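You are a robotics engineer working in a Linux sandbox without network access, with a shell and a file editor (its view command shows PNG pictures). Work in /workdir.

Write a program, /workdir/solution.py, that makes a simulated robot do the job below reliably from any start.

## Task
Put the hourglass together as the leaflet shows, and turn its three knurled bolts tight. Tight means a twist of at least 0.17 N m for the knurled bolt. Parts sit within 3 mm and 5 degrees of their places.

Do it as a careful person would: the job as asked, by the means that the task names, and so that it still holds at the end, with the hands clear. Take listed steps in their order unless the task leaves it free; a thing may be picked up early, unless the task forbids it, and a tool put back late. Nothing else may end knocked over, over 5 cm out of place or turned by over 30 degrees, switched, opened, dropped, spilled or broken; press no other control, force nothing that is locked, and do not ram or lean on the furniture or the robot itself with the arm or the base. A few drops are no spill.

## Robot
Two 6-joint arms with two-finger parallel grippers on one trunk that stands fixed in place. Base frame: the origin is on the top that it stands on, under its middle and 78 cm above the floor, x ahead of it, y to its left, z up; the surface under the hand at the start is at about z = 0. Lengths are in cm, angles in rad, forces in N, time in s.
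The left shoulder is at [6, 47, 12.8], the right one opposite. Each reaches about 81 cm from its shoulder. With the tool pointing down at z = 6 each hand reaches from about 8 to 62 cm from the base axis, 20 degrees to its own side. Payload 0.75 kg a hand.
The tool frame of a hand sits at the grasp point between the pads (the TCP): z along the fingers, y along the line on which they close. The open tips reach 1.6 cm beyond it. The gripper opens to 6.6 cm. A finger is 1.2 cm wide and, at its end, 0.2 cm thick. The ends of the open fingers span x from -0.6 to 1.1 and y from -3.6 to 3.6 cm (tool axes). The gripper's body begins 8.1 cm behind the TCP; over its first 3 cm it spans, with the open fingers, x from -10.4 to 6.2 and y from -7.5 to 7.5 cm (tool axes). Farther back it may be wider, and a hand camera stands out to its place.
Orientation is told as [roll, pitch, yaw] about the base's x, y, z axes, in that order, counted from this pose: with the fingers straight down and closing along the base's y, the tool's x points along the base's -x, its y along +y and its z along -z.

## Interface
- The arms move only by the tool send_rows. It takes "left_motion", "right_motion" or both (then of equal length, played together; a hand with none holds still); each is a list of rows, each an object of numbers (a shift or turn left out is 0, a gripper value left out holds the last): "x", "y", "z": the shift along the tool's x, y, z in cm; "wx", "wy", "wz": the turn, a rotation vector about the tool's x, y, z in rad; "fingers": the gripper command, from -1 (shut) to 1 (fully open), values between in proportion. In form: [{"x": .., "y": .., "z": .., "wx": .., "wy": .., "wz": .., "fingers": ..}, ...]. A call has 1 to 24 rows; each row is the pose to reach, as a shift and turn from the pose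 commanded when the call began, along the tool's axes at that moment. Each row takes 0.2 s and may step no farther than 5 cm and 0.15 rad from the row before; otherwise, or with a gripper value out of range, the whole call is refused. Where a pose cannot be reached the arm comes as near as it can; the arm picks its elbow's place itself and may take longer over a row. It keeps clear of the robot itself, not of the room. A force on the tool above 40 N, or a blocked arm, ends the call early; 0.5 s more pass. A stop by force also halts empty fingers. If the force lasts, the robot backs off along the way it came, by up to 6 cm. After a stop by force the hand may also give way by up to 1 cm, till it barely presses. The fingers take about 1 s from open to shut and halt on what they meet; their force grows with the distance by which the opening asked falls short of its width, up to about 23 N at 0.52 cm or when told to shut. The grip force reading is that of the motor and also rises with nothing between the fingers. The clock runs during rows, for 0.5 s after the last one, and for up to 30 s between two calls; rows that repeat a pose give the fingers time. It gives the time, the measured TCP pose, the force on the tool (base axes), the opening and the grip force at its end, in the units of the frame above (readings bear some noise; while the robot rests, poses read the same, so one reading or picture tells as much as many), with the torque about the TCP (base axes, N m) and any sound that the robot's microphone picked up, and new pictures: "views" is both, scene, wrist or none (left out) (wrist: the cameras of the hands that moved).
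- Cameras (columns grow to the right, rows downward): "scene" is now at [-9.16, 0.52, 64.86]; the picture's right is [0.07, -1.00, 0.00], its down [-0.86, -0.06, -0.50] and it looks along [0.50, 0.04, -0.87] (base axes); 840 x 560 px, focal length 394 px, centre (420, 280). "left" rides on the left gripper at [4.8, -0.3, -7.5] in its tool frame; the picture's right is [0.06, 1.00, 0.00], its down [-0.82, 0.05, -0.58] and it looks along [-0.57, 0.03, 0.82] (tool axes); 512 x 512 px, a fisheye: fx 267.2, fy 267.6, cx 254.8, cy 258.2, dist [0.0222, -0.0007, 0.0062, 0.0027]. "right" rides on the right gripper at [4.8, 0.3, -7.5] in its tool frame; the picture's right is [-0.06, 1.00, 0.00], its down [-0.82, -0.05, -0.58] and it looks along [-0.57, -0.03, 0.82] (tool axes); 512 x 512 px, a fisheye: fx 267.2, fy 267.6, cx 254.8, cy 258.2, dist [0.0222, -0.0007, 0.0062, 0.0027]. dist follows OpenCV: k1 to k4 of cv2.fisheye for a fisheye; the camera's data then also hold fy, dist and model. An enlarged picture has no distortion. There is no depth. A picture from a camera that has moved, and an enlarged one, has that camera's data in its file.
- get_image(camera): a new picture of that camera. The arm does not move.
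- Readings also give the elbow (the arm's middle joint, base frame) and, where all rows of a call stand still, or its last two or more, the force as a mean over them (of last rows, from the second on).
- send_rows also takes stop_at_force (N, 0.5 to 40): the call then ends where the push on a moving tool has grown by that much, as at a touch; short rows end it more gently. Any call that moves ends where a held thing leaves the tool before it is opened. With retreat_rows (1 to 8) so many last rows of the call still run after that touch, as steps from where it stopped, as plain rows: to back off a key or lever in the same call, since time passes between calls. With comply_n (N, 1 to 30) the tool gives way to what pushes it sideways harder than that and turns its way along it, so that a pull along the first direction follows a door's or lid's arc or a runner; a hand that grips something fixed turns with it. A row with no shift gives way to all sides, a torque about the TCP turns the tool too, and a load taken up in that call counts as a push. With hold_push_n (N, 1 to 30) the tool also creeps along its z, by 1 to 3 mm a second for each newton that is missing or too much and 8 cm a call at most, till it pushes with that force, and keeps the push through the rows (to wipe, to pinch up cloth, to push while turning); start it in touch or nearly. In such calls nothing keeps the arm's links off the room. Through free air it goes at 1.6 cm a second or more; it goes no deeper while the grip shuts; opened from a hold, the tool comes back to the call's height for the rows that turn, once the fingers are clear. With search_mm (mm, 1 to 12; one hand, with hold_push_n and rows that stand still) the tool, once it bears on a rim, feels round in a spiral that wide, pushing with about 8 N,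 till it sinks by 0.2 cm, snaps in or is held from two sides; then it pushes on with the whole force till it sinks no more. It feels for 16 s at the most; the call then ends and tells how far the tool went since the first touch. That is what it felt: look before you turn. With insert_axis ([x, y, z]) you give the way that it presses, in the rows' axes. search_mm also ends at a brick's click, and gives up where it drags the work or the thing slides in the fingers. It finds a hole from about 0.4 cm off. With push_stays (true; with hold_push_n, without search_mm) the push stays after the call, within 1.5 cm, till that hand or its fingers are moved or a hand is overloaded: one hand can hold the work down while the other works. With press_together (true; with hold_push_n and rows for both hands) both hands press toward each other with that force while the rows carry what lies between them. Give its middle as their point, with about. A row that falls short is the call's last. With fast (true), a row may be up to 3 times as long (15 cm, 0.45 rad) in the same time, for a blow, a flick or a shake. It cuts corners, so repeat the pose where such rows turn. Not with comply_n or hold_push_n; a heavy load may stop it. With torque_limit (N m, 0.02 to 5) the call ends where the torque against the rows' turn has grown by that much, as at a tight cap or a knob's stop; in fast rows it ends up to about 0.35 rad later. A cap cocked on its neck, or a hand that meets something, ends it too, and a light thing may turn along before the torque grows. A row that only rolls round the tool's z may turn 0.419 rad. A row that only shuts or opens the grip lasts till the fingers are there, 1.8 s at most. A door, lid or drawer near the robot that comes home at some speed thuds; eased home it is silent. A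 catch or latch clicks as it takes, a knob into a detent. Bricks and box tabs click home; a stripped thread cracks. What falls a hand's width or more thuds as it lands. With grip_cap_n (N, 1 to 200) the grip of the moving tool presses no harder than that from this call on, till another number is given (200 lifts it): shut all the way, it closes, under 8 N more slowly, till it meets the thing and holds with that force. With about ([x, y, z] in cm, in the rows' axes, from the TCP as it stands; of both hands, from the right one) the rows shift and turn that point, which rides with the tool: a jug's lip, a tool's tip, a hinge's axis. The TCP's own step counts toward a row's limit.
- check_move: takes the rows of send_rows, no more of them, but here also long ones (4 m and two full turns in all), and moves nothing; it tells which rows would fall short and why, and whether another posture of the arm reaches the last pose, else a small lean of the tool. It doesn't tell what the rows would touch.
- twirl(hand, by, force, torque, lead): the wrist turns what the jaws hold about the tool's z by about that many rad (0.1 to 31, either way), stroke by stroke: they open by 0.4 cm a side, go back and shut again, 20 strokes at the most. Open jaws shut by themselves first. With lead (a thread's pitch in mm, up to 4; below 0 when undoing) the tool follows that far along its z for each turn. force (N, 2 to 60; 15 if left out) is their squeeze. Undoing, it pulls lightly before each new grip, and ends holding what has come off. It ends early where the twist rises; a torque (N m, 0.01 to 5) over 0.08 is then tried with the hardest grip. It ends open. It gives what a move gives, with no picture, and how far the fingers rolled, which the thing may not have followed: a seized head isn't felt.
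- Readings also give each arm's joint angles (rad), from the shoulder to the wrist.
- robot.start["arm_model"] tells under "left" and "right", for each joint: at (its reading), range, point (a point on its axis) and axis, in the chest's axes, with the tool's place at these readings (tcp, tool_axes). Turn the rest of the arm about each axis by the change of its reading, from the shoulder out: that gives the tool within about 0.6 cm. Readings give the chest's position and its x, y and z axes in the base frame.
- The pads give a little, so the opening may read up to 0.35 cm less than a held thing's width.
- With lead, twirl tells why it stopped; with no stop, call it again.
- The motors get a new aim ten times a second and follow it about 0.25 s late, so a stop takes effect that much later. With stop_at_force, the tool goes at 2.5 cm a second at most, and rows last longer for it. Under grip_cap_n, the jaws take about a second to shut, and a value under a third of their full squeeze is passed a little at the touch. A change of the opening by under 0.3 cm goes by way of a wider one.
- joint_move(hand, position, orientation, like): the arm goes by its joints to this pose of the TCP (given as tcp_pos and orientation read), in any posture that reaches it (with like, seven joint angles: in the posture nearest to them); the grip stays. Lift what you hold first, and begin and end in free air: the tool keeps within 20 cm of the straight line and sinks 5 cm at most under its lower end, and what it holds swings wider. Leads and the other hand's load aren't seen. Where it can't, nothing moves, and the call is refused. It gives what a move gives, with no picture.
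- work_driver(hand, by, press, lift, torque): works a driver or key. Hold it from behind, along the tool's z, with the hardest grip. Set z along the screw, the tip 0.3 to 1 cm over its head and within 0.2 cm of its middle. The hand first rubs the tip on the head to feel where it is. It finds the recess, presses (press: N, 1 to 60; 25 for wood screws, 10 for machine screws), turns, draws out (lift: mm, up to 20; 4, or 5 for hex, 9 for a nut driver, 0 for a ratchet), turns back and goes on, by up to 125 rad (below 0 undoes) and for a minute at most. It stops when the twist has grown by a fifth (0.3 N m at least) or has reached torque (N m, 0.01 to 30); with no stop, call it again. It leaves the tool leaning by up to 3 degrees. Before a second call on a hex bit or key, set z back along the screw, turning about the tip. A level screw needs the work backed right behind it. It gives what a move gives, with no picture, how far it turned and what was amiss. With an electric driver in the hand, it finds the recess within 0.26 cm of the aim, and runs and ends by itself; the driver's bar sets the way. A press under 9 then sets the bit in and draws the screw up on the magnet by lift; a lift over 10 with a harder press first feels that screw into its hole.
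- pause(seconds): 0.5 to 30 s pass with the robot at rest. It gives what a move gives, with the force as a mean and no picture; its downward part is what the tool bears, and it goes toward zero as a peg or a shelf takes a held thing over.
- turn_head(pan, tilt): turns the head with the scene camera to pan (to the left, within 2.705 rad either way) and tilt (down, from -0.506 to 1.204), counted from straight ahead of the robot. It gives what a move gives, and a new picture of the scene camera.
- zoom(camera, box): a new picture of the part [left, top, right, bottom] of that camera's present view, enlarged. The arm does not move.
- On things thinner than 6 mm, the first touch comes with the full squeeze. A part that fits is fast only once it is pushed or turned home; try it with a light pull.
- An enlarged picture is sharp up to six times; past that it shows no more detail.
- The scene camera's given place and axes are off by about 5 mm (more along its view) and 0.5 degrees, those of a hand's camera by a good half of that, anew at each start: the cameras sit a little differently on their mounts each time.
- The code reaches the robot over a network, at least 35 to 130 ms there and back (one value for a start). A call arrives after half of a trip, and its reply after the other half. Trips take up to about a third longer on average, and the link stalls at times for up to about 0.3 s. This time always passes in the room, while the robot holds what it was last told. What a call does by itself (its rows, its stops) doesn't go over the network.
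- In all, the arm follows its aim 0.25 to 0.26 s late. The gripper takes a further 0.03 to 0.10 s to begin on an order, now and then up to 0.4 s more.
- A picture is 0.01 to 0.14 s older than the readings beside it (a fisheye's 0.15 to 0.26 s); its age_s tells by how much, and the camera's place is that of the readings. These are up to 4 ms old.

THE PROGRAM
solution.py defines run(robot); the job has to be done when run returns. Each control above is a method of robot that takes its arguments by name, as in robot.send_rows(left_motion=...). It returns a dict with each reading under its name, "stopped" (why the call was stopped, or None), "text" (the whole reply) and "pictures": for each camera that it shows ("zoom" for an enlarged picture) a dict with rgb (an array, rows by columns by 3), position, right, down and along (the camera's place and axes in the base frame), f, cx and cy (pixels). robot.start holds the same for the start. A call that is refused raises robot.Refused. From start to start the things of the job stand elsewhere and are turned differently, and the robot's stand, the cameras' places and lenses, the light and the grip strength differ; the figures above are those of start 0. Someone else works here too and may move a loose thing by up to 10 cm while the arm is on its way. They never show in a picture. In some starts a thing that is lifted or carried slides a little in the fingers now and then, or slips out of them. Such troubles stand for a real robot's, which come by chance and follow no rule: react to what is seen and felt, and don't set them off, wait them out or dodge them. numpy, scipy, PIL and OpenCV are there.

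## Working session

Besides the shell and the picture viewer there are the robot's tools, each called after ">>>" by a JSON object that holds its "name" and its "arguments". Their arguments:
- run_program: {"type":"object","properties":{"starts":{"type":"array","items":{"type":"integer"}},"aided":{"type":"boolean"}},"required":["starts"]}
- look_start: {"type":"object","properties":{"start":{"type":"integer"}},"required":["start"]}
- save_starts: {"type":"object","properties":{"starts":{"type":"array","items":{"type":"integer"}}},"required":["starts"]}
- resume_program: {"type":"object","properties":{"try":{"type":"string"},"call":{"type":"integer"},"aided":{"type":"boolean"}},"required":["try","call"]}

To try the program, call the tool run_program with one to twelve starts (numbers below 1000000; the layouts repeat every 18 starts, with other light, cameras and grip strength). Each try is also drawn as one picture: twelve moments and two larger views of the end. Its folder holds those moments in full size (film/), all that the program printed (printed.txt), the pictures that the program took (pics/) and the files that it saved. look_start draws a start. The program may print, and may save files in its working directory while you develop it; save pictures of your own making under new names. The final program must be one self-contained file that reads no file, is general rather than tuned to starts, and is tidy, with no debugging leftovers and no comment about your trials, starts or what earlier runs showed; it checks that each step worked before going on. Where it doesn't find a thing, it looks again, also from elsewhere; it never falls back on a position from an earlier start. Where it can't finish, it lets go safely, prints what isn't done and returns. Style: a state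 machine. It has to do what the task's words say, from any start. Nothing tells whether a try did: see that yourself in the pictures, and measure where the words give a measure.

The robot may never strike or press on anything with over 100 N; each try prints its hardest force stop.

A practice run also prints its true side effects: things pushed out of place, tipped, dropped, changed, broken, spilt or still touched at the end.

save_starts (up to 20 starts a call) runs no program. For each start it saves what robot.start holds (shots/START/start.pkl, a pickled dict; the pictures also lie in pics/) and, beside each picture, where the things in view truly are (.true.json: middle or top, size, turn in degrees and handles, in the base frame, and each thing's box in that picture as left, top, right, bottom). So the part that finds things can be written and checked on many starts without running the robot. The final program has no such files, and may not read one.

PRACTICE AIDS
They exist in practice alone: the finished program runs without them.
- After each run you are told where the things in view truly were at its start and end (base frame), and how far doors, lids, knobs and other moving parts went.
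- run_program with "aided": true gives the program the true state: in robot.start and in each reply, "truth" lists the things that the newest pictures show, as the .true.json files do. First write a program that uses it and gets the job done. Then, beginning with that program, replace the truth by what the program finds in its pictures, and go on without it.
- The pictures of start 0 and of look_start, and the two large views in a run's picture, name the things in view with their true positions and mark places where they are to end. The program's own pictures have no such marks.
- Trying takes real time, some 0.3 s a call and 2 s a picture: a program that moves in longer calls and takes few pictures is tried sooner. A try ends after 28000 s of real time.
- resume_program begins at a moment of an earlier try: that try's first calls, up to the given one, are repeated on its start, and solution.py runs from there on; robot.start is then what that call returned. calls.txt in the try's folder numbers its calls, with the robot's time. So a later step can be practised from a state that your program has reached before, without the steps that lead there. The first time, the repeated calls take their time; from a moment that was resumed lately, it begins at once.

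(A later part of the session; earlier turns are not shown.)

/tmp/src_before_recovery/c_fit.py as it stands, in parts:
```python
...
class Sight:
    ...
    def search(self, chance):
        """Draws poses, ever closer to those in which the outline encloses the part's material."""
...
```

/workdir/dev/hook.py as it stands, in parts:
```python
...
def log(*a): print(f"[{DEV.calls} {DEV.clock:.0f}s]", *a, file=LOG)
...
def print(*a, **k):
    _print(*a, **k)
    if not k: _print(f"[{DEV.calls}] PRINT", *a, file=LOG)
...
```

>>> {"name": "resume_program", "arguments": {"try": "015_start0", "call": 612, "aided": true}}

```text
start 0: the program ran to its end; ended at 1569 s after 456 calls; force stops 0; side effects: none; picture: runs/017_start0/film.png
truly, at the start (base frame, cm): hourglass base middle [28.3, -5.4, 1.3], turned -87.0 degrees; dark cork ring middle [8.9, 7.6, 0.9], turned -57.0 degrees; dark cork ring middle [38.9, 26.8, 0.9], turned -47.0 degrees; sand glass middle [16.8, 27.3, 5.6], turned -3.0 degrees; walnut pillar middle [28.7, 18.1, 8.2], turned -86.0 degrees; walnut pillar middle [34.6, 18.5, 8.2], turned -86.0 degrees; walnut pillar middle [40.6, 18.9, 8.2], turned -86.0 degrees; three-armed top plate middle [45.0, -10.7, 0.6], turned -49.0 degrees; knurled bolt middle [21.6, -27.3, 8.5], turned -74.0 degrees; knurled bolt middle [27.3, -25.7, 8.5], turned -74.0 degrees; knurled bolt middle [33.1, -24.1, 8.5], turned -74.0 degrees; bolt block middle [27.2, -25.7, 2.0], turned -74.0 degrees; peg board middle [34.9, 14.5, 2.0], turned -86.0 degrees; rolled green yoga mat middle [52.5, -38.8, 6.1], its own corners [[83.0, -35.7, 5.6], [22.0, -35.7, 5.5], [22.0, -50.2, 6.1], [83.0, -50.2, 6.2]], 11% lying open; leaflet middle [67.4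, -4.1, 13.3], turned -82.0 degrees
truly, at the end (base frame, cm): hourglass base middle [26.7, -5.9, 1.3], turned -109.0 degrees; dark cork ring middle [26.7, -5.9, 2.6], turned -61.0 degrees; dark cork ring middle [26.6, -6.0, 13.3], turned 24.0 degrees; sand glass middle [26.7, -6.0, 8.0], turned -22.0 degrees; walnut pillar middle [31.0, -7.3, 8.4], turned -57.0 degrees; walnut pillar middle [25.8, -1.4, 8.4], turned -123.0 degrees; walnut pillar middle [23.2, -8.9, 8.4], turned 168.0 degrees; three-armed top plate middle [26.5, -4.7, 14.8], turned 11.0 degrees; knurled bolt middle [23.2, -8.9, 9.1], turned -93.0 degrees; knurled bolt middle [25.8, -1.4, 9.1], turned -62.0 degrees; knurled bolt middle [31.1, -7.4, 9.1], turned -60.0 degrees; bolt block middle [27.2, -25.7, 2.0], turned -74.0 degrees; rolled green yoga mat middle [52.5, -38.8, 6.1], its own corners [[83.0, -35.7, 5.6], [22.0, -35.7, 5.5], [22.0, -50.2, 6.1], [83.0, -50.2, 6.2]], 11% lying open; peg board middle [34.9, 14.5, 2.0], turned -86.0 degrees; flaxseed eye pillow middle [27.6, -62.5, 1.2]; hand towel middle [54.1, 47.0, 0.3], its own corners [[29.7, 61.5, 0.4], [29.5, 33.8, 0.4], [77.7, 33.1, 0.4], [77.9, 60.7, 0.3]], 100% lying open
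done; the bolts took 0.41, 0.41, 0.22 N m
calls 1068 clock 1568.8 cpu 59
```

```bash
cd /workdir; python3 - <<'E'
import re
out=[];cur=''
for l in open('runs/017_start0/log.txt'):
    l=l.rstrip()
    m=re.search(r'roll (\S+) lag \[(.*?)\] T \[(.*?)\] F \[(.*?)\] gap (\S+)',l)
    if m:
        a=float(m[1]); lag=m[2].split(); T=m[3].split(); F=[float(x) for x in m[4].split()]
        cur+=(' |back T%s'%T[2] if a<0 else ' %s(%d,%.0fN,%s)'%(T[2],float(lag[5]),(F[0]**2+F[1]**2)**.5,m[5][2:]) if a<.3 else ' %s'%T[2])
    elif 'inch' in l: cur+=' i'
    elif 'HEAD' in l: cur+=' '+re.sub(' +',' ',l.split('HEAD in tool')[1])+' :'
    elif 'TWISTS' in l: print(cur); cur=''
    elif any(k in l for k in('TRUTH','TROUBLE','PRINT','CALL','reach_head')): print('     ',l[:170])
E
```

```text
      [617 898s]   TRUTH base [28.3, -5.4, 1.3] -88.0 t0; bolt [26.2, -9.3, 9.6] -83.0 t1; bolt [25.8, -1.5, 9.6] -65.0 t0; bolt [32.9, -5.2, 9.6] -38.0 t0
      [623 916s] STATE reach_head step 7 cpu 2 right knurled bolt 1
 |back T0.01 i i  [ 0.18 0. -0.04] z -0.13 base [28.54 -5.21] 2.4 : 0.04 0.04 0.05 0.02 0.08 0.05
      [640 943s]   TRUTH base [28.4, -5.7, 1.3] -88.0 t0; bolt [26.3, -9.8, 9.6] -96.0 t0; bolt [26.0, -1.8, 9.6] -66.0 t0; bolt [33.0, -5.5, 9.5] 47.0 t0
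 |back T0.01 i  [0.13 0.06 0.04] z -0.17 base [28.63 -5.38] 2.1 : 0.05 0.08 0.03 0.01 0.03 0.02
      [653 961s]   TRUTH base [28.4, -5.7, 1.3] -88.0 t0; bolt [26.3, -9.8, 9.6] -96.0 t0; bolt [26.0, -1.8, 9.6] -66.0 t0; bolt [33.0, -5.5, 9.5] 134.0 t0
 |back T-0.03  [ 0.1 0.05 -0.12] z -0.21 base [28.65 -5.42] 1.9 : 0.05 0.05 0.05 0.03 0. -0.01
 |back T0. i i i i i  [0.08 0.07 0.08] z -0.29 base [28.79 -5.53] 2.8 : 0.04 0.05 0.05 0.05 0.04 0.03
 |back T-0.02 i i  [ 0.16 -0.04 0.1 ] z -0.37 base [28.87 -5.56] 3.1 : 0.02 0.03 0.04 0.04 0.03 0.06
 |back T0.  [0.16 0.13 0.01] z -0.41 base [28.89 -5.61] 3.0 : 0.05 0.04 0.04 0.03 0.04 0.06
 |back T-0.02 i  [ 0.13 0.05 -0.02] z -0.47 base [28.94 -5.67] 2.8 : 0.05 0.01 0.06 0.02 0.04 0.03
 |back T-0.02  [ 0.06 0.04 -0.05] z -0.51 base [28.96 -5.74] 2.6 : 0.02 0.02 0.02 0.05 0.19
      [724 1067s]   TRUTH base [28.4, -5.8, 1.3] -92.0 t0; bolt [26.0, -9.7, 9.6] -100.0 t0; bolt [26.2, -1.8, 9.6] -70.0 t0; bolt [33.0, -6.0, 9.1] -14.0 t0
 |back T-0.03 i i  [ 0.12 0.01 -0.12] z -0.63 base [28.76 -5.64] 1.0 : 0.13(14,3N,41) 0.18(17,5N,4) 0.19(18,3N,38) 0.14(15,1N,41) 0.18(18,1N,38) 0.12(12,4N,38)
      [738 1085s]   TRUTH base [28.4, -5.9, 1.3] -93.0 t0; bolt [25.8, -9.8, 9.6] -101.0 t0; bolt [26.3, -1.8, 9.6] -71.0 t0; bolt [33.0, -6.2, 9.1] -17.0 t0
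 |back T-0.04  [ 0.2 0.1 -0.13] z -0.63 base [28.7 -5.68] -0.1 : 0.12(15,4N,36) 0.22(22,1N,36) 0.15(17,2N,36) 0.08(11,5N,41) 0.13(13,2N,41) 0.15(14,2N,42)
      [749 1098s]   TRUTH base [28.4, -6.0, 1.3] -94.0 t0; bolt [25.8, -9.8, 9.6] -102.0 t0; bolt [26.3, -1.9, 9.6] -72.0 t0; bolt [32.9, -6.3, 9.1] -45.0 t0
 |back T0.02 i  [ 0.19 0.03 -0.05] z -0.67 base [28.68 -5.75] -0.9 : 0.2(18,7N,42) 0.18(20,5N,4) 0.08(10,0N,41) 0.23(23,1N,41) 0.08(15,1N,41) 0.18(18,1N,43)
      [762 1113s]   TRUTH base [28.3, -6.4, 1.3] -97.0 t0; bolt [25.5, -10.0, 9.6] -105.0 t0; bolt [26.5, -2.1, 9.6] -75.0 t0; bolt [32.9, -6.9, 9.1] -49.0 t0
      [765 1118s] STATE reach_head step 8 cpu 22 right knurled bolt 3
 |back T-0.01 |back T-0.02 i i  [ 0.06 -0.05 -0.02] z -0.15 base [28.56 -6.1 ] -6.3 : 0.02 0.03 0.03 0.03 0.09 0.01
      [782 1142s]   TRUTH base [28.3, -6.4, 1.3] -97.0 t0; bolt [25.5, -10.0, 9.6] -105.0 t0; bolt [26.5, -2.1, 9.5] 10.0 t0; bolt [32.9, -6.9, 9.1] -49.0 t0
 |back T-0.03  [ 0.13 -0.1 -0.11] z -0.21 base [28.57 -6.11] -6.3 : 0.01 0.02 0.05 0.05 0.05 0.03
 |back T-0.01 i i  [ 0.06 -0.02 0.1 ] z -0.28 base [28.46 -6.18] -5.9 : 0.04 0.03 0.01 0.05 0.05 0.04
 |back T-0.01 i i i  [0.12 0.06 0.02] z -0.35 base [28.32 -6.22] -5.7 : 0.06 0.05 0.04 0.01 0.1 0.04
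      [821 1198s]   TRUTH base [27.8, -6.3, 1.3] -96.0 t0; bolt [25.1, -10.1, 9.6] -104.0 t0; bolt [25.9, -2.1, 9.3] -85.0 t0; bolt [32.4, -6.8, 9.1] -47.0 t0
 |back T-0.02 i  [ 0.1 -0.03 -0.08] z -0.42 base [28.13 -6.2 ] -5.9 : 0.05 0.03 0.07 0.03 0.03 0.05
 |back T0.  [ 0.01 0.03 -0.11] z -0.48 base [28.04 -6.17] -6.0 : 0.04 0.01 0.04 0.04 0.06 0.07
 |back T-0.02 i  [ 0.12 -0.08 0.05] z -0.55 base [27.92 -6.14] -6.8 : 0.02 0.03 0.01 0.03 0.01 0.04
 |back T-0.03 i  [ 0.05 -0.07 0.13] z -0.59 base [27.65 -6.09] -7.8 : 0.01 0.03 0.02 0.02 0.19
      [867 1266s]   TRUTH base [27.2, -6.2, 1.3] -99.0 t0; bolt [24.3, -9.8, 9.6] -107.0 t0; bolt [25.5, -1.9, 9.1] -49.0 t0; bolt [31.7, -6.9, 9.1] -50.0 t0
 |back T0.01 i  [ 0.16 -0. -0.02] z -0.62 base [27.53 -6.02] -8.3 : 0.17(10,3N,43) 0.19(14,5N,42) 0.22(20,5N,4) 0.09(6,2N,4) 0.16(19,2N,41) 0.13(11,3N,37)
      [880 1281s]   TRUTH base [27.2, -6.2, 1.3] -99.0 t0; bolt [24.3, -9.8, 9.6] -107.0 t0; bolt [25.5, -1.9, 9.1] -51.0 t0; bolt [31.7, -6.9, 9.1] -50.0 t0
 |back T0. i  [ 0.1 -0.03 0.05] z -0.63 base [27.47 -6.01] -8.9 : 0.15(16,3N,44) 0.21(19,1N,44) 0.19(17,3N,38) 0.15(17,1N,44) 0.23(18,2N,4) 0.1(14,2N,38)
      [893 1295s]   TRUTH base [27.0, -6.1, 1.3] -102.0 t0; bolt [24.0, -9.5, 9.6] -110.0 t0; bolt [25.6, -1.7, 9.1] -54.0 t0; bolt [31.6, -7.0, 9.1] -53.0 t0
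 |back T-0.02 i i  [ 0.07 0.01 -0.18] z -0.64 base [27.39 -5.92] -10.8 : 0.17(18,2N,41) 0.19(20,2N,38) 0.09(13,1N,38) 0.19(13,3N,44) 0.17(22,2N,4) 0.09(8,4N,39)
      [907 1311s]   TRUTH base [27.2, -6.0, 1.3] -105.0 t0; bolt [23.9, -9.2, 9.6] -113.0 t0; bolt [26.0, -1.5, 9.1] -59.0 t0; bolt [31.6, -7.2, 9.1] -56.0 t0
      [910 1317s] STATE reach_head step 9 cpu 40 right knurled bolt 2
 |back T0.03 |back T-0.02  [ 0.12 -0.13 -0.08] z -0.13 base [27.39 -5.75] -14.6 : 0.04 0.03 0.04 0.07 0.03 0.03
 |back T-0.02 i  [ 0.06 -0. -0.01] z -0.15 base [27.39 -5.69] -14.8 : 0.05 0.03 0.02 0.06 -0.02 0.02
 |back T-0.01  [ 0.05 -0.1 0.01] z -0.20 base [27.37 -5.69] -15.4 : 0. 0.04 0.04 0.01 0.05 0.04
 |back T-0.02  [ 0.01 -0.12 0.02] z -0.25 base [27.33 -5.65] -15.6 : 0.03 0.03 0.03 0.06 0.04 0.04
 |back T0.02  [ 0.05 -0.11 0.06] z -0.31 base [27.32 -5.63] -15.7 : 0.01 0.03 0.05 -0.02 0.03 0.03
 |back T-0.05 i i  [ 0.11 -0.03 0.08] z -0.37 base [27.29 -5.63] -16.0 : 0.02 0.05 0.06 0.02 0.02 0.01
 |back T-0.02 i  [ 0. 0.02 -0.01] z -0.43 base [27.19 -5.6 ] -16.7 : 0.02 0.02 0.04 0.04 0.02 0.03
 |back T-0.04 i  [0.07 0.04 0.06] z -0.49 base [27.16 -5.54] -17.2 : 0.03 0.03 0.03 0.06 0.15 0.16
      [1003 1455s]   TRUTH base [26.7, -5.9, 1.3] -108.0 t0; bolt [23.3, -9.0, 9.1] -90.0 t0; bolt [25.7, -1.4, 9.1] -61.0 t0; bolt [31.1, -7.3, 9.1] -59.0 t0
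 |back T0.01  [ 0.02 -0.09 0.13] z -0.62 base [27.08 -5.56] -17.6 : 0.24(19,2N,39) 0.1(6,2N,41) 0.19(14,1N,39) 0.15(17,0N,39) 0.16(8,1N,4) 0.21(22,3N,38)
      [1014 1468s]   TRUTH base [26.7, -5.9, 1.3] -108.0 t0; bolt [23.3, -9.0, 9.1] -91.0 t0; bolt [25.8, -1.4, 9.1] -61.0 t0; bolt [31.1, -7.3, 9.1] -59.0 t0
 |back T-0.02 i i i  [ 0.12 -0.01 0.08] z -0.68 base [27.05 -5.59] -17.9 : 0.21(20,1N,41) 0.17(13,2N,39) 0.23(19,1N,39) 0.15(10,2N,4) 0.17(12,2N,4) 0.23(18,2N,39)
      [1029 1486s]   TRUTH base [26.7, -5.9, 1.3] -108.0 t0; bolt [23.3, -8.9, 9.1] -92.0 t0; bolt [25.8, -1.4, 9.1] -62.0 t0; bolt [31.1, -7.3, 9.1] -59.0 t0
      [1044] PRINT done; the bolts took 0.41, 0.41, 0.22 N m
 |back T-0.01 |back T0. i i i i i i  [ 0.06 -0.07 -0.06] z -0.74 base [26.95 -5.65] -18.4 : 0.1(8,2N,38) 0.18(14,3N,39) 0.21(17,0N,38) 0.13(10,1N,39) 0.25(16,2N,39) 0.13(19,3N,38)
      [1065 1561s]   TRUTH base [26.7, -5.9, 1.3] -109.0 t0; bolt [23.2, -8.9, 9.1] -93.0 t0; bolt [25.8, -1.4, 9.1] -62.0 t0; bolt [31.1, -7.4, 9.1] -60.0 t0
      [1068 1569s]   TRUTH base [26.7, -5.9, 1.3] -109.0 t0; bolt [23.2, -8.9, 9.1] -93.0 t0; bolt [25.8, -1.4, 9.1] -62.0 t0; bolt [31.1, -7.4, 9.1] -60.0 t0
```

```bash
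cd /workdir; ls; wc -l src/*.py dev/*.py
```

```text
dev
pics
runs
shots
solution.py
src
start0
   110 src/a_head.py
   163 src/b_shapes.py
   229 src/c_fit.py
    73 src/c_kinds.py
   128 src/d_belief.py
   270 src/e_arm.py
   271 src/f_world.py
   248 src/g_plan.py
   470 src/h_job.py
    11 dev/build.py
    25 dev/draw.py
     5 dev/dv.py
    32 dev/e1.py
    45 dev/e2.py
    27 dev/e3.py
    23 dev/e4.py
   134 dev/hook.py
    13 dev/mont.py
     4 dev/ov.py
    17 dev/rect.py
    42 dev/t_plan.py
    12 dev/x_cmd.py
    23 dev/x_fric.py
    16 dev/x_inch.py
    19 dev/x_jump.py
    18 dev/x_noise.py
    39 dev/x_turn.py
    27 dev/xkin.py
    79 dev/xlib.py
  2573 total
```

```bash
cd /workdir; cat src/h_job.py
```

```text
# ---------------------------------------------------------------------------- the job

# One step of the leaflet: the kind of part, the step whose part guides it (None: the base), its place
# on that part, how deep it goes in, and how far off centre it may be when it does.
Step = namedtuple("Step", "name kind on place depth slack")
STEPS = ([Step("lower ring", RING, None, UP * 1.8, 0.7, 0.08), Step("sand glass", GLASS, None, UP * 2.4, 1.1, 0.08),
          Step("upper ring", RING, 1, UP * 10.1, 1.1, 0.08)]
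         + [Step(f"pillar {k + 1}", PILLAR, None, seat + UP * 1.8, 0.7, 0.08) for k, seat in enumerate(SEATS)]
         + [Step("top plate", PLATE, None, UP * 14.2, 0.7, 0.08)]
         + [Step(f"bolt {k + 1}", BOLT, 3 + k, UP * 0, 13.1, 0.08) for k in range(3)])
HOVER = 2.0

# Where the hand cameras look from (turn, elevation, distance, roll), and for each new search the
# head's pan and how far from the base the hands look.
VIEWS = ((0, 0.95, 41, 0), (0.7, 0.8, 42, 0), (0, 1.15, 33, 0.9), (0, 1.15, 33, -0.9), (-0.7, 0.8, 42, 0),
         (0, 0.65, 46, 0))
SEARCHES = ((0.0, (0, 0, 0)), (0.35, (-4, 14, 0)), (-0.35, (8, -10, 0)), (0.0, (14, 10, 0)))

# The bolts: how far they screw down, the wrist's roll either way, and the twists that tell a seated
# head, that are enough, and that are aimed at (N m, beyond the wrist's friction).
THREAD, SWING = 0.5, 2.4
SEATED, ENOUGH, TIGHT = 0.11, 0.2, 0.27
MOST_SETBACKS, MOST_PECKS, MOST_STROKES = 7, 20, 22


class Job:
    """The state machine. Each state is a method that does its work and names the next state."""

    def __init__(self, robot):
        self.world, self.state = World(robot), "begin"
        self.fitted, self.tight, self.shots, self.twists = [None] * len(STEPS), {}, [], []
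        self.index = self.setbacks = self.searches = self.pecks = 0
        self.arm = self.part = self.grasp = None

    def run(self):
        while self.state:
            try:
                self.state = getattr(self, self.state)()
            except (Trouble, np.linalg.LinAlgError) as trouble:
                print(f"setback at the {self.step.name}: {trouble}")
                self.setbacks += 1
                self.state = ("recover" if self.setbacks < MOST_SETBACKS else
                              "give_up" if self.setbacks < MOST_SETBACKS + 3 else "report")

    # ------------------------------------------------------------------------ the step at hand

    @property
    def step(self):
        return STEPS[self.index]

    def support(self):
        return self.world.base if self.step.on is None else self.fitted[self.step.on]

    def goal(self):
        return self.support().at() @ pose(self.step.place)

    def rises(self):
        return 0, self.step.depth / 2, self.step.depth + HOVER

    def miss(self):
        """The part's offset from its place, in the axes of that place."""
        return inverse(self.goal()) @ self.part.at()

    def in_place(self):
        miss, kind = self.miss(), self.part.kind
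        askew = 0 if kind.turned else abs(wrap(heading(miss), THIRD))
        return (norm(apply(miss, kind.middle)[:2]) < 0.3 and max(lean(miss), askew) < 0.07
                and -0.3 - THREAD * (kind is BOLT) < miss[2, 3] < 0.3)

    def upright(self):
        """The part's turn about its axis, with the lean taken out and its holes over the pillars."""
        R = self.miss()[:3, :3]
        R = turn_onto(R[:, 2], UP) @ R
        return R if self.part.kind.turned else rot_z(-wrap(heading(R), THIRD)) @ R

    def tool_for(self, height):
        """The tool pose that holds the part upright, so high over its place."""
        return self.goal() @ pose(UP * height, self.upright()) @ inverse(self.part.at()) @ self.arm.at()

    def foot(self):
        """The held part's lower end, in the tool's frame."""
        return (inverse(self.arm.at()) @ self.part.at())[:3, 3]

    def height(self):
        """How high the part stands over the mouth of its place."""
        return self.miss()[2, 3] - self.step.depth

    def off_centre(self):
        """How far the part is from the middle of its place, as a share of the step's slack."""
        miss = self.miss()
        askew = 0 if self.part.kind.turned else wrap(heading(miss), THIRD) * SEAT_RADIUS / 2
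        return math.hypot(norm(miss[:2, 3]), askew) / self.step.slack

    def frame(self):
        """The pillars and the plate, as far as they are in place."""
        return [p for p in self.fitted if p is not None and p.kind in (PILLAR, PLATE)]

    def watch(self, close=False, push=0.0):
        """Both hands look at the part and at what stands round its place; close up, at a bolt's tip alone.

        push is how far the hand may have moved the top of the work. Tells whether both were seen.
        """
        world, part = self.world, self.part
        if self.arm.load is part:
            world.belief.loosen(part.name, [0.02, 0.02, 0.02, 0.004, 0.004, 0.003])
        high = part.kind in (PLATE, BOLT)
        marks = [world.base] + (self.frame() if high else [self.support()] * (self.step.on is not None))
        world.belief.loosen(world.base.name, np.multiply(SLIDING, push))
        world.sway(marks[1:] if part.kind is BOLT else [], 0.02 + push)
        for mark in marks[1:]:
            lean_by = 0.002 + push / 12 * (part.kind is not BOLT)
            world.belief.loosen(mark.name, [0, 0, 0, lean_by, lean_by, 0] if mark.kind is not PLATE else np.zeros(6))
        balls = np.vstack([p.balls() for p in marks + [part]])
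        mouth = apply(self.goal(), UP * self.step.depth)
        balls = balls[balls[:, 2] > mouth[2] - 6] if high else balls[balls[:, 2] < mouth[2] + 5]
        if close and part.kind is BOLT:
            marks, balls = [marks[-1], self.support()], np.array([[*mouth, 2]])
        seen = np.array([world.look(arm.camera, marks + [part], balls) for arm in (self.arm, world.other(self.arm))], bool)
        return seen[:, -1].any() and seen[:, :-1].any()

    def watch_surely(self, **options):
        if not (self.watch(**options) or self.watch(push=0.3)):
            raise Trouble(f"the {self.part.kind.name} or its place is not to be seen")

    def glance(self):
        """Checks in the scene camera that the loose parts still stand where they stood."""
        shot = self.world.shoot(self.world.scene)
        for part in self.world.parts:
            if part.known and part.parent is None and part.showing > 0.6:
                if self.world.showing(shot, part, 1.0) < 0.15:
                    raise Trouble(f"a {part.kind.name} has been moved")

    # ------------------------------------------------------------------------ finding the parts

    def begin(self):
        for arm in self.world.arms:
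            arm.jump(arm.home)
        return "find_base"

    def find_base(self):
        world, base = self.world, self.world.base
        world.turn_head(SEARCHES[self.searches % len(SEARCHES)][0], 1.05)
        self.shots = [world.shoot(world.scene)]
        if not (base.known and world.study(world.shoot(world.scene, base.balls()), base)):
            self.searches += not world.find_base(self.shots)
            if not base.known:
                raise Trouble("the base is not to be seen")
        world.map_clutter(self.shots[0].view)
        return "tour"

    def tour(self):
        """Each free hand looks from several sides; the base tells how its arm and camera truly stand."""
        world, shots = self.world, []
        centre = world.base.middle() + SEARCHES[self.searches % len(SEARCHES)][1]
        for arm in (arm for arm in world.arms if arm.load is None):
            seen = []
            for view in VIEWS:
                q = facing(arm, centre, *view)
                if arm.leeway(q) > 0.06 and Room(world, arm).gap(q) > 4:
                    arm.swing(q, 6.6)
                    shot = world.shoot(arm.camera)
                    seen += [shot] * (world.study(shot, world.base) is not False)
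            arm.swing(arm.home)
            arm.calibrated |= len(seen) > 1
            if not arm.calibrated:
                raise Trouble(f"the {arm.side} camera does not find the base")
            shots.append(seen)
        self.shots += [shot for pair in itertools.zip_longest(*shots) for shot in pair if shot]
        return "survey"

    def survey(self):
        """Checks the parts that are known against the new pictures and searches for the others."""
        world = self.world
        for part in world.parts[1:]:
            if part.known and part.parent not in world.arms:
                shown, missed = world.confirm(part, self.shots)
                part.known = shown > 0 or missed < 3 if part in self.fitted else shown >= max(missed, 2)
        self.fitted = [part if part is not None and part.known else None for part in self.fitted]
        for kind, parts in itertools.groupby(world.parts[1:], lambda p: p.kind):
            world.locate([part for part in parts if not part.known], self.shots)
        for part in world.parts:
            part.showing = world.showing(self.shots[0], part, 0.0) if part.known else 0.0
        world.map_clutter(self.shots[0].view)
        self.shots = []
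        return "choose"

    # ------------------------------------------------------------------------ fitting a part

    def choose(self):
        world = self.world
        if None not in self.fitted:
            return "choose_bolt"
        if self.arm is not None and self.arm.load is not None:
            return "carry" if self.setbacks < 4 else "set_down"
        self.index = self.fitted.index(None)
        loose = [p for p in world.parts if p.kind is self.step.kind and p.known and p not in self.fitted]
        for self.part in loose:
            if self.in_place():
                return "accept"
        if not loose:
            self.searches += 1
            raise Trouble(f"no {self.step.kind.name} is to be seen")
        self.glance()
        self.part, self.arm, self.grasp = plan_grasp(world, loose, self.goal(), self.rises(), self.setbacks)
        return "approach"

    def approach(self):
        world, arm, part = self.world, self.arm, self.part
        hover = hover_over(part, self.grasp)
        travel(world, arm, arm.joints_for(shifted(part.at() @ self.grasp, UP * hover)), part.kind.grip.opening)
        for rise, within in ((hover - 1.8, 0.25), (0, 0.2), (0, 0.12)):
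            if not world.look(arm.camera, [part])[0]:
                raise Trouble(f"the {part.kind.name} is not where it was")
            arm.settle(shifted(part.at() @ self.grasp, UP * rise), within=within)
        return "grip"

    def grip(self):
        world, arm, part, grip = self.world, self.arm, self.part, self.part.kind.grip
        arm.fingers(0.0)
        if abs(arm.gap - grip.width) > 0.6:
            raise Trouble(f"the fingers did not close on the {part.kind.name}")
        part.put(part.at(), [0.12, 0.12, 0.1, 0.03, 0.03, 0.01 if part.kind.turned else 0.04], LOOSE, arm, grip.point)
        arm.load = part
        arm.glide(shifted(arm.at(), UP * (grip.rise + 0.3)), self.foot(), pace=0.8)
        return "carry"

    def carry(self):
        world, arm, part = self.world, self.arm, self.part
        if not world.look(arm.camera, [part])[0]:
            world.belief.loosen(part.name, [0.5, 0.5, 0.8, 0.2, 0.2, 0.1])
            if not world.look(arm.camera, [part])[0]:
                raise Trouble(f"the {part.kind.name} is not to be seen in the hand")
        self.glance()
        cost, T = best_spin(Room(world, arm), part.kind, self.goal(), inverse(part.at()) @ arm.at(), self.rises(),
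                            -0.3, self.setbacks)
        if cost == math.inf:
            raise Trouble(f"no way to hold the {part.kind.name} at its place")
        travel(world, arm, arm.joints_for(shifted(T, UP * self.rises()[-1])))
        post_watcher(world, arm, self.goal()[:3, 3] + np.outer(self.step.depth + np.array([0.2, 1.5]), UP))
        self.watch_surely()
        return "align"

    def align(self):
        """Stands the part upright, a little above its place."""
        for _ in range(3):
            self.arm.settle(self.tool_for(self.step.depth + 1.1), self.foot(), 0.2, pace=0.7)
            self.watch_surely()
            if lean(self.miss()) < 0.045 and self.off_centre() < 5:
                break
        self.pecks = 0
        return "centre"

    def centre(self):
        """Inches down to just above the mouth, until the part is seen to be over its middle."""
        seen = False
        for _ in range(14):
            if not (self.off_centre() < 1 and 0 < self.height() < 0.35):
                self.arm.inch(self.tool_for(self.step.depth + max(self.height() - 0.4, 0.2)), self.foot())
                seen = False
            elif seen:
                break
            else:
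                self.watch_surely(close=True)
                seen = True
        return "enter"

    def enter(self):
        """Lowers the part by small steps, so that it barely presses if it meets the rim."""
        stalls = 0
        for _ in range(8):
            before = self.height()
            if before > 0.05 and self.off_centre() > 2:
                self.arm.inch(self.tool_for(self.step.depth + before), self.foot())
                continue
            self.arm.inch(self.tool_for(self.step.depth + before - 0.25), self.foot())
            stalls += 0.1 > self.height() > before - 0.05
            if self.height() < -0.35 or stalls == 2:
                break
        self.watch_surely(close=True, push=0.05)
        return "insert" if self.height() < -0.27 else "peck"

    def peck(self):
        """Lifts the part off the rim for another try."""
        self.pecks += 1
        if self.pecks > MOST_PECKS:
            raise Trouble(f"the {self.part.kind.name} does not go in")
        if self.height() < -0.8 or lean(self.miss()) > 0.05:
            self.arm.glide(self.tool_for(self.step.depth + 0.9), self.foot(), pace=0.6)
        for _ in range(5):
            if self.height() < 0.1:
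                self.arm.inch(shifted(self.arm.at(), 0.3 * UP), self.foot())
        self.watch_surely(close=True, push=0.05)
        return "centre"

    def insert(self):
        arm, depth = self.arm, self.step.depth
        for height in np.linspace(depth - 1.5, 0, 5) if depth > 3 else (0,):
            arm.glide(self.tool_for(height), self.foot(), pace=0.5, free=height > 0)
            for _ in range(3):
                if self.miss()[2, 3] > height + (0.4 if height else 0.05):
                    arm.inch(shifted(arm.at(), -0.2 * UP), self.foot())
            if self.miss()[2, 3] > height + 0.6:
                break
        self.watch(push=0.2 if depth > 3 else 0.05)
        return "release" if self.miss()[2, 3] < (0.6 if depth > 3 else 0.28) else "peck"

    def release(self):
        world, arm, part = self.world, self.arm, self.part
        T, arm.load = part.at(), None
        arm.fingers(part.kind.grip.width + 1.2)
        part.put(self.goal() @ pose(R=self.upright()), [0.06, 0.06, 0.15, 0.02, 0.02, 0.01], LOOSE, self.support())
        withdraw(world, arm, hover_over(part, inverse(T) @ arm.at()))
        self.watch_surely(push=0.2 if part.kind is BOLT else 0.05)
        if not self.in_place():
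            raise Trouble(f"the {part.kind.name} does not sit in its place")
        return "accept"

    def accept(self):
        """From now on the part is held by its place."""
        kind = self.part.kind
        tilt = 0.004 if kind is PILLAR else 0.002
        freedom = (0.15, 0.15, 0, 0, 0, 0.03) if kind is PLATE else (0, 0, 0.2 * (kind is BOLT), 0.015, 0.015, 0)
        self.part.put(self.goal() @ pose(R=self.upright()), [0.03, 0.03, 0.04, tilt, tilt, 0.01], freedom, self.support())
        self.fitted[self.index], self.setbacks, self.searches = self.part, 0, 0
        return "choose"

    # ------------------------------------------------------------------------ tightening the bolts

    def choose_bolt(self):
        loose = [i for i, step in enumerate(STEPS) if step.kind is BOLT and i not in self.tight]
        if not loose:
            return "inspect"
        self.index, self.part, self.twists = loose[0], self.fitted[loose[0]], []
        self.arm, self.grasp = plan_turning(self.world, self.part)
        return "reach_head"

    def reach_head(self):
        world, arm = self.world, self.arm
        go_home(world, world.other(arm))
        head = apply(self.part.at(), HEAD_GRIP)
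        travel(world, arm, arm.joints_for(pose(head + 3.5 * UP, tool_axes(bearing(arm, head), 0.15))), BOLT.grip.opening)
        self.watch_head()
        arm.settle(pose(apply(self.part.at(), HEAD_GRIP), self.grasp), UP, 0.2)
        return "stroke"

    def watch_head(self):
        world, frame = self.world, self.frame()
        world.belief.loosen(world.base.name, np.multiply(SLIDING, 0.25))
        world.sway(frame, 0.05)
        if not world.look(self.arm.camera, [world.base, *frame, self.part])[-1]:
            raise Trouble("the bolt's head is not to be seen")

    def centre_on_head(self):
        """Brings the tool's axis onto the bolt's, with the head a little toward the middle of the pads."""
        arm = self.arm
        for _ in range(3):
            self.watch_head()
            T = pose(apply(self.part.at(), HEAD_GRIP), arm.at()[:3, :3]) @ pose((-0.12, 0, 0))
            if (np.abs((inverse(T) @ arm.at())[:3, 3]) < (0.12, 0.15, 0.25)).all():
                return
            arm.settle(T, UP, 0.1)

    def stroke(self):
        """Grips the head and turns it: far while it runs free, by small steps once it is seated."""
        arm, seated = self.arm, max(self.twists, default=0) > SEATED
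        arm.roll((-0.8 if seated else -SWING) - arm.sign * arm.aim[5])
        friction = np.clip(-arm.torque[2], 0.02, 0.06)
        self.centre_on_head()
        arm.fingers(0.0)
        if abs(arm.gap - BOLT.grip.width) > 0.3:
            raise Trouble("the fingers did not close on the bolt's head")
        twist = 0.0
        for _ in range(6):
            arm.roll(0.25 if seated else SWING / 3)
            twist = max(twist, arm.torque[2] - friction)
            if twist > (TIGHT if seated else SEATED):
                break
        arm.fingers(BOLT.grip.width + 1.2)
        self.world.belief.loosen(self.part.name, [0, 0, 0.07, 0, 0, 0])
        self.twists.append(twist)
        return "judge"

    def judge(self):
        """A bolt is tight when it has taken the twist and its head is seen to be down."""
        arm, last = self.arm, self.twists[-3:]
        if last[-1] > TIGHT or sum(twist > ENOUGH for twist in last) > 1:
            self.watch_head()
            if self.miss()[2, 3] < -THREAD / 2:
                self.tight[self.index], self.setbacks = max(last), 0
                arm.roll(-arm.sign * arm.aim[5])
                withdraw(self.world, arm, 4)
                return "choose_bolt"
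        if len(self.twists) >= MOST_STROKES:
            raise Trouble("the bolt does not get tight")
        if last[-1] < SEATED / 2:
            self.twists = [0.0] * len(self.twists)
        return "stroke"

    # ------------------------------------------------------------------------ setbacks and the end

    def recover(self):
        """Takes stock of the hands and clears the view, to look everything over anew."""
        for arm in self.world.arms:
            if not arm.holds():
                if arm.load is not None:
                    self.lose(arm)
                if arm.gap < 6:
                    arm.fingers(self.part.kind.grip.opening)
        for arm in sorted(self.world.arms, key=lambda arm: arm is not self.arm):
            go_home(self.world, arm)
        return "find_base"

    def lose(self, arm):
        """A part has left the fingers. If it was over its place, it is looked for there first."""
        part, arm.load = arm.load, None
        near = norm(self.miss()[:2, 3]) < 2.5
        part.put(self.goal() @ pose(R=self.upright()), [0.3, 0.3, 0.3, 0.08, 0.08, 0.05], LOOSE, pivot=part.kind.middle)
        part.known, part.fallen = near, True

    def set_down(self):
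        """Lays the held part on a free spot of the table."""
        world, arm, part = self.world, self.arm, self.part
        T = plan_rest(world, arm)
        travel(world, arm, arm.joints_for(shifted(T, 3 * UP)))
        arm.glide(T, pace=0.6, free=False)
        part.put(part.at(), LOOSE, LOOSE, pivot=part.kind.middle)
        arm.load, part.fallen, part.showing = None, True, 0.0
        arm.fingers(part.kind.grip.opening)
        return "recover" if self.setbacks < MOST_SETBACKS else "give_up"

    def give_up(self):
        for arm in self.world.arms:
            if arm.holds():
                return "set_down"
            arm.load = None
            arm.fingers(max(arm.gap, 4.8))
            go_home(self.world, arm)
        return "report"

    def inspect(self):
        """With the hands clear, a last look at the whole work."""
        world = self.world
        for arm in sorted(world.arms, key=lambda arm: arm is not self.arm):
            go_home(world, arm)
        world.belief.loosen(world.base.name, np.multiply(SLIDING, 0.3))
        shots = [world.shoot(world.scene, np.vstack([part.balls() for part in world.parts]))]
        for arm in world.arms:
            post_watcher(world, world.other(arm), world.base.middle() + np.outer([7, 12], UP))
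            shots.append(world.shoot(arm.camera))
            go_home(world, arm)
        for shot in shots:
            world.study(shot, world.base)
        for self.index, self.part in enumerate(self.fitted):
            shown, missed = world.confirm(self.part, shots)
            if (shown == 0 and missed > 1) or not self.in_place():
                print(f"the last look does not show the {self.step.name} in its place")
        return "report"

    def report(self):
        undone = [f"the {step.name} is not in place" for step, part in zip(STEPS, self.fitted) if part is None]
        undone += [f"{step.name} is not tight" for i, step in enumerate(STEPS) if step.kind is BOLT and i not in self.tight]
        twists = ", ".join(f"{twist:.2f}" for twist in self.tight.values())
        print("not done: " + "; ".join(undone) if undone else f"done; the bolts took {twists} N m")
        return None


def run(robot):
    Job(robot).run()
```

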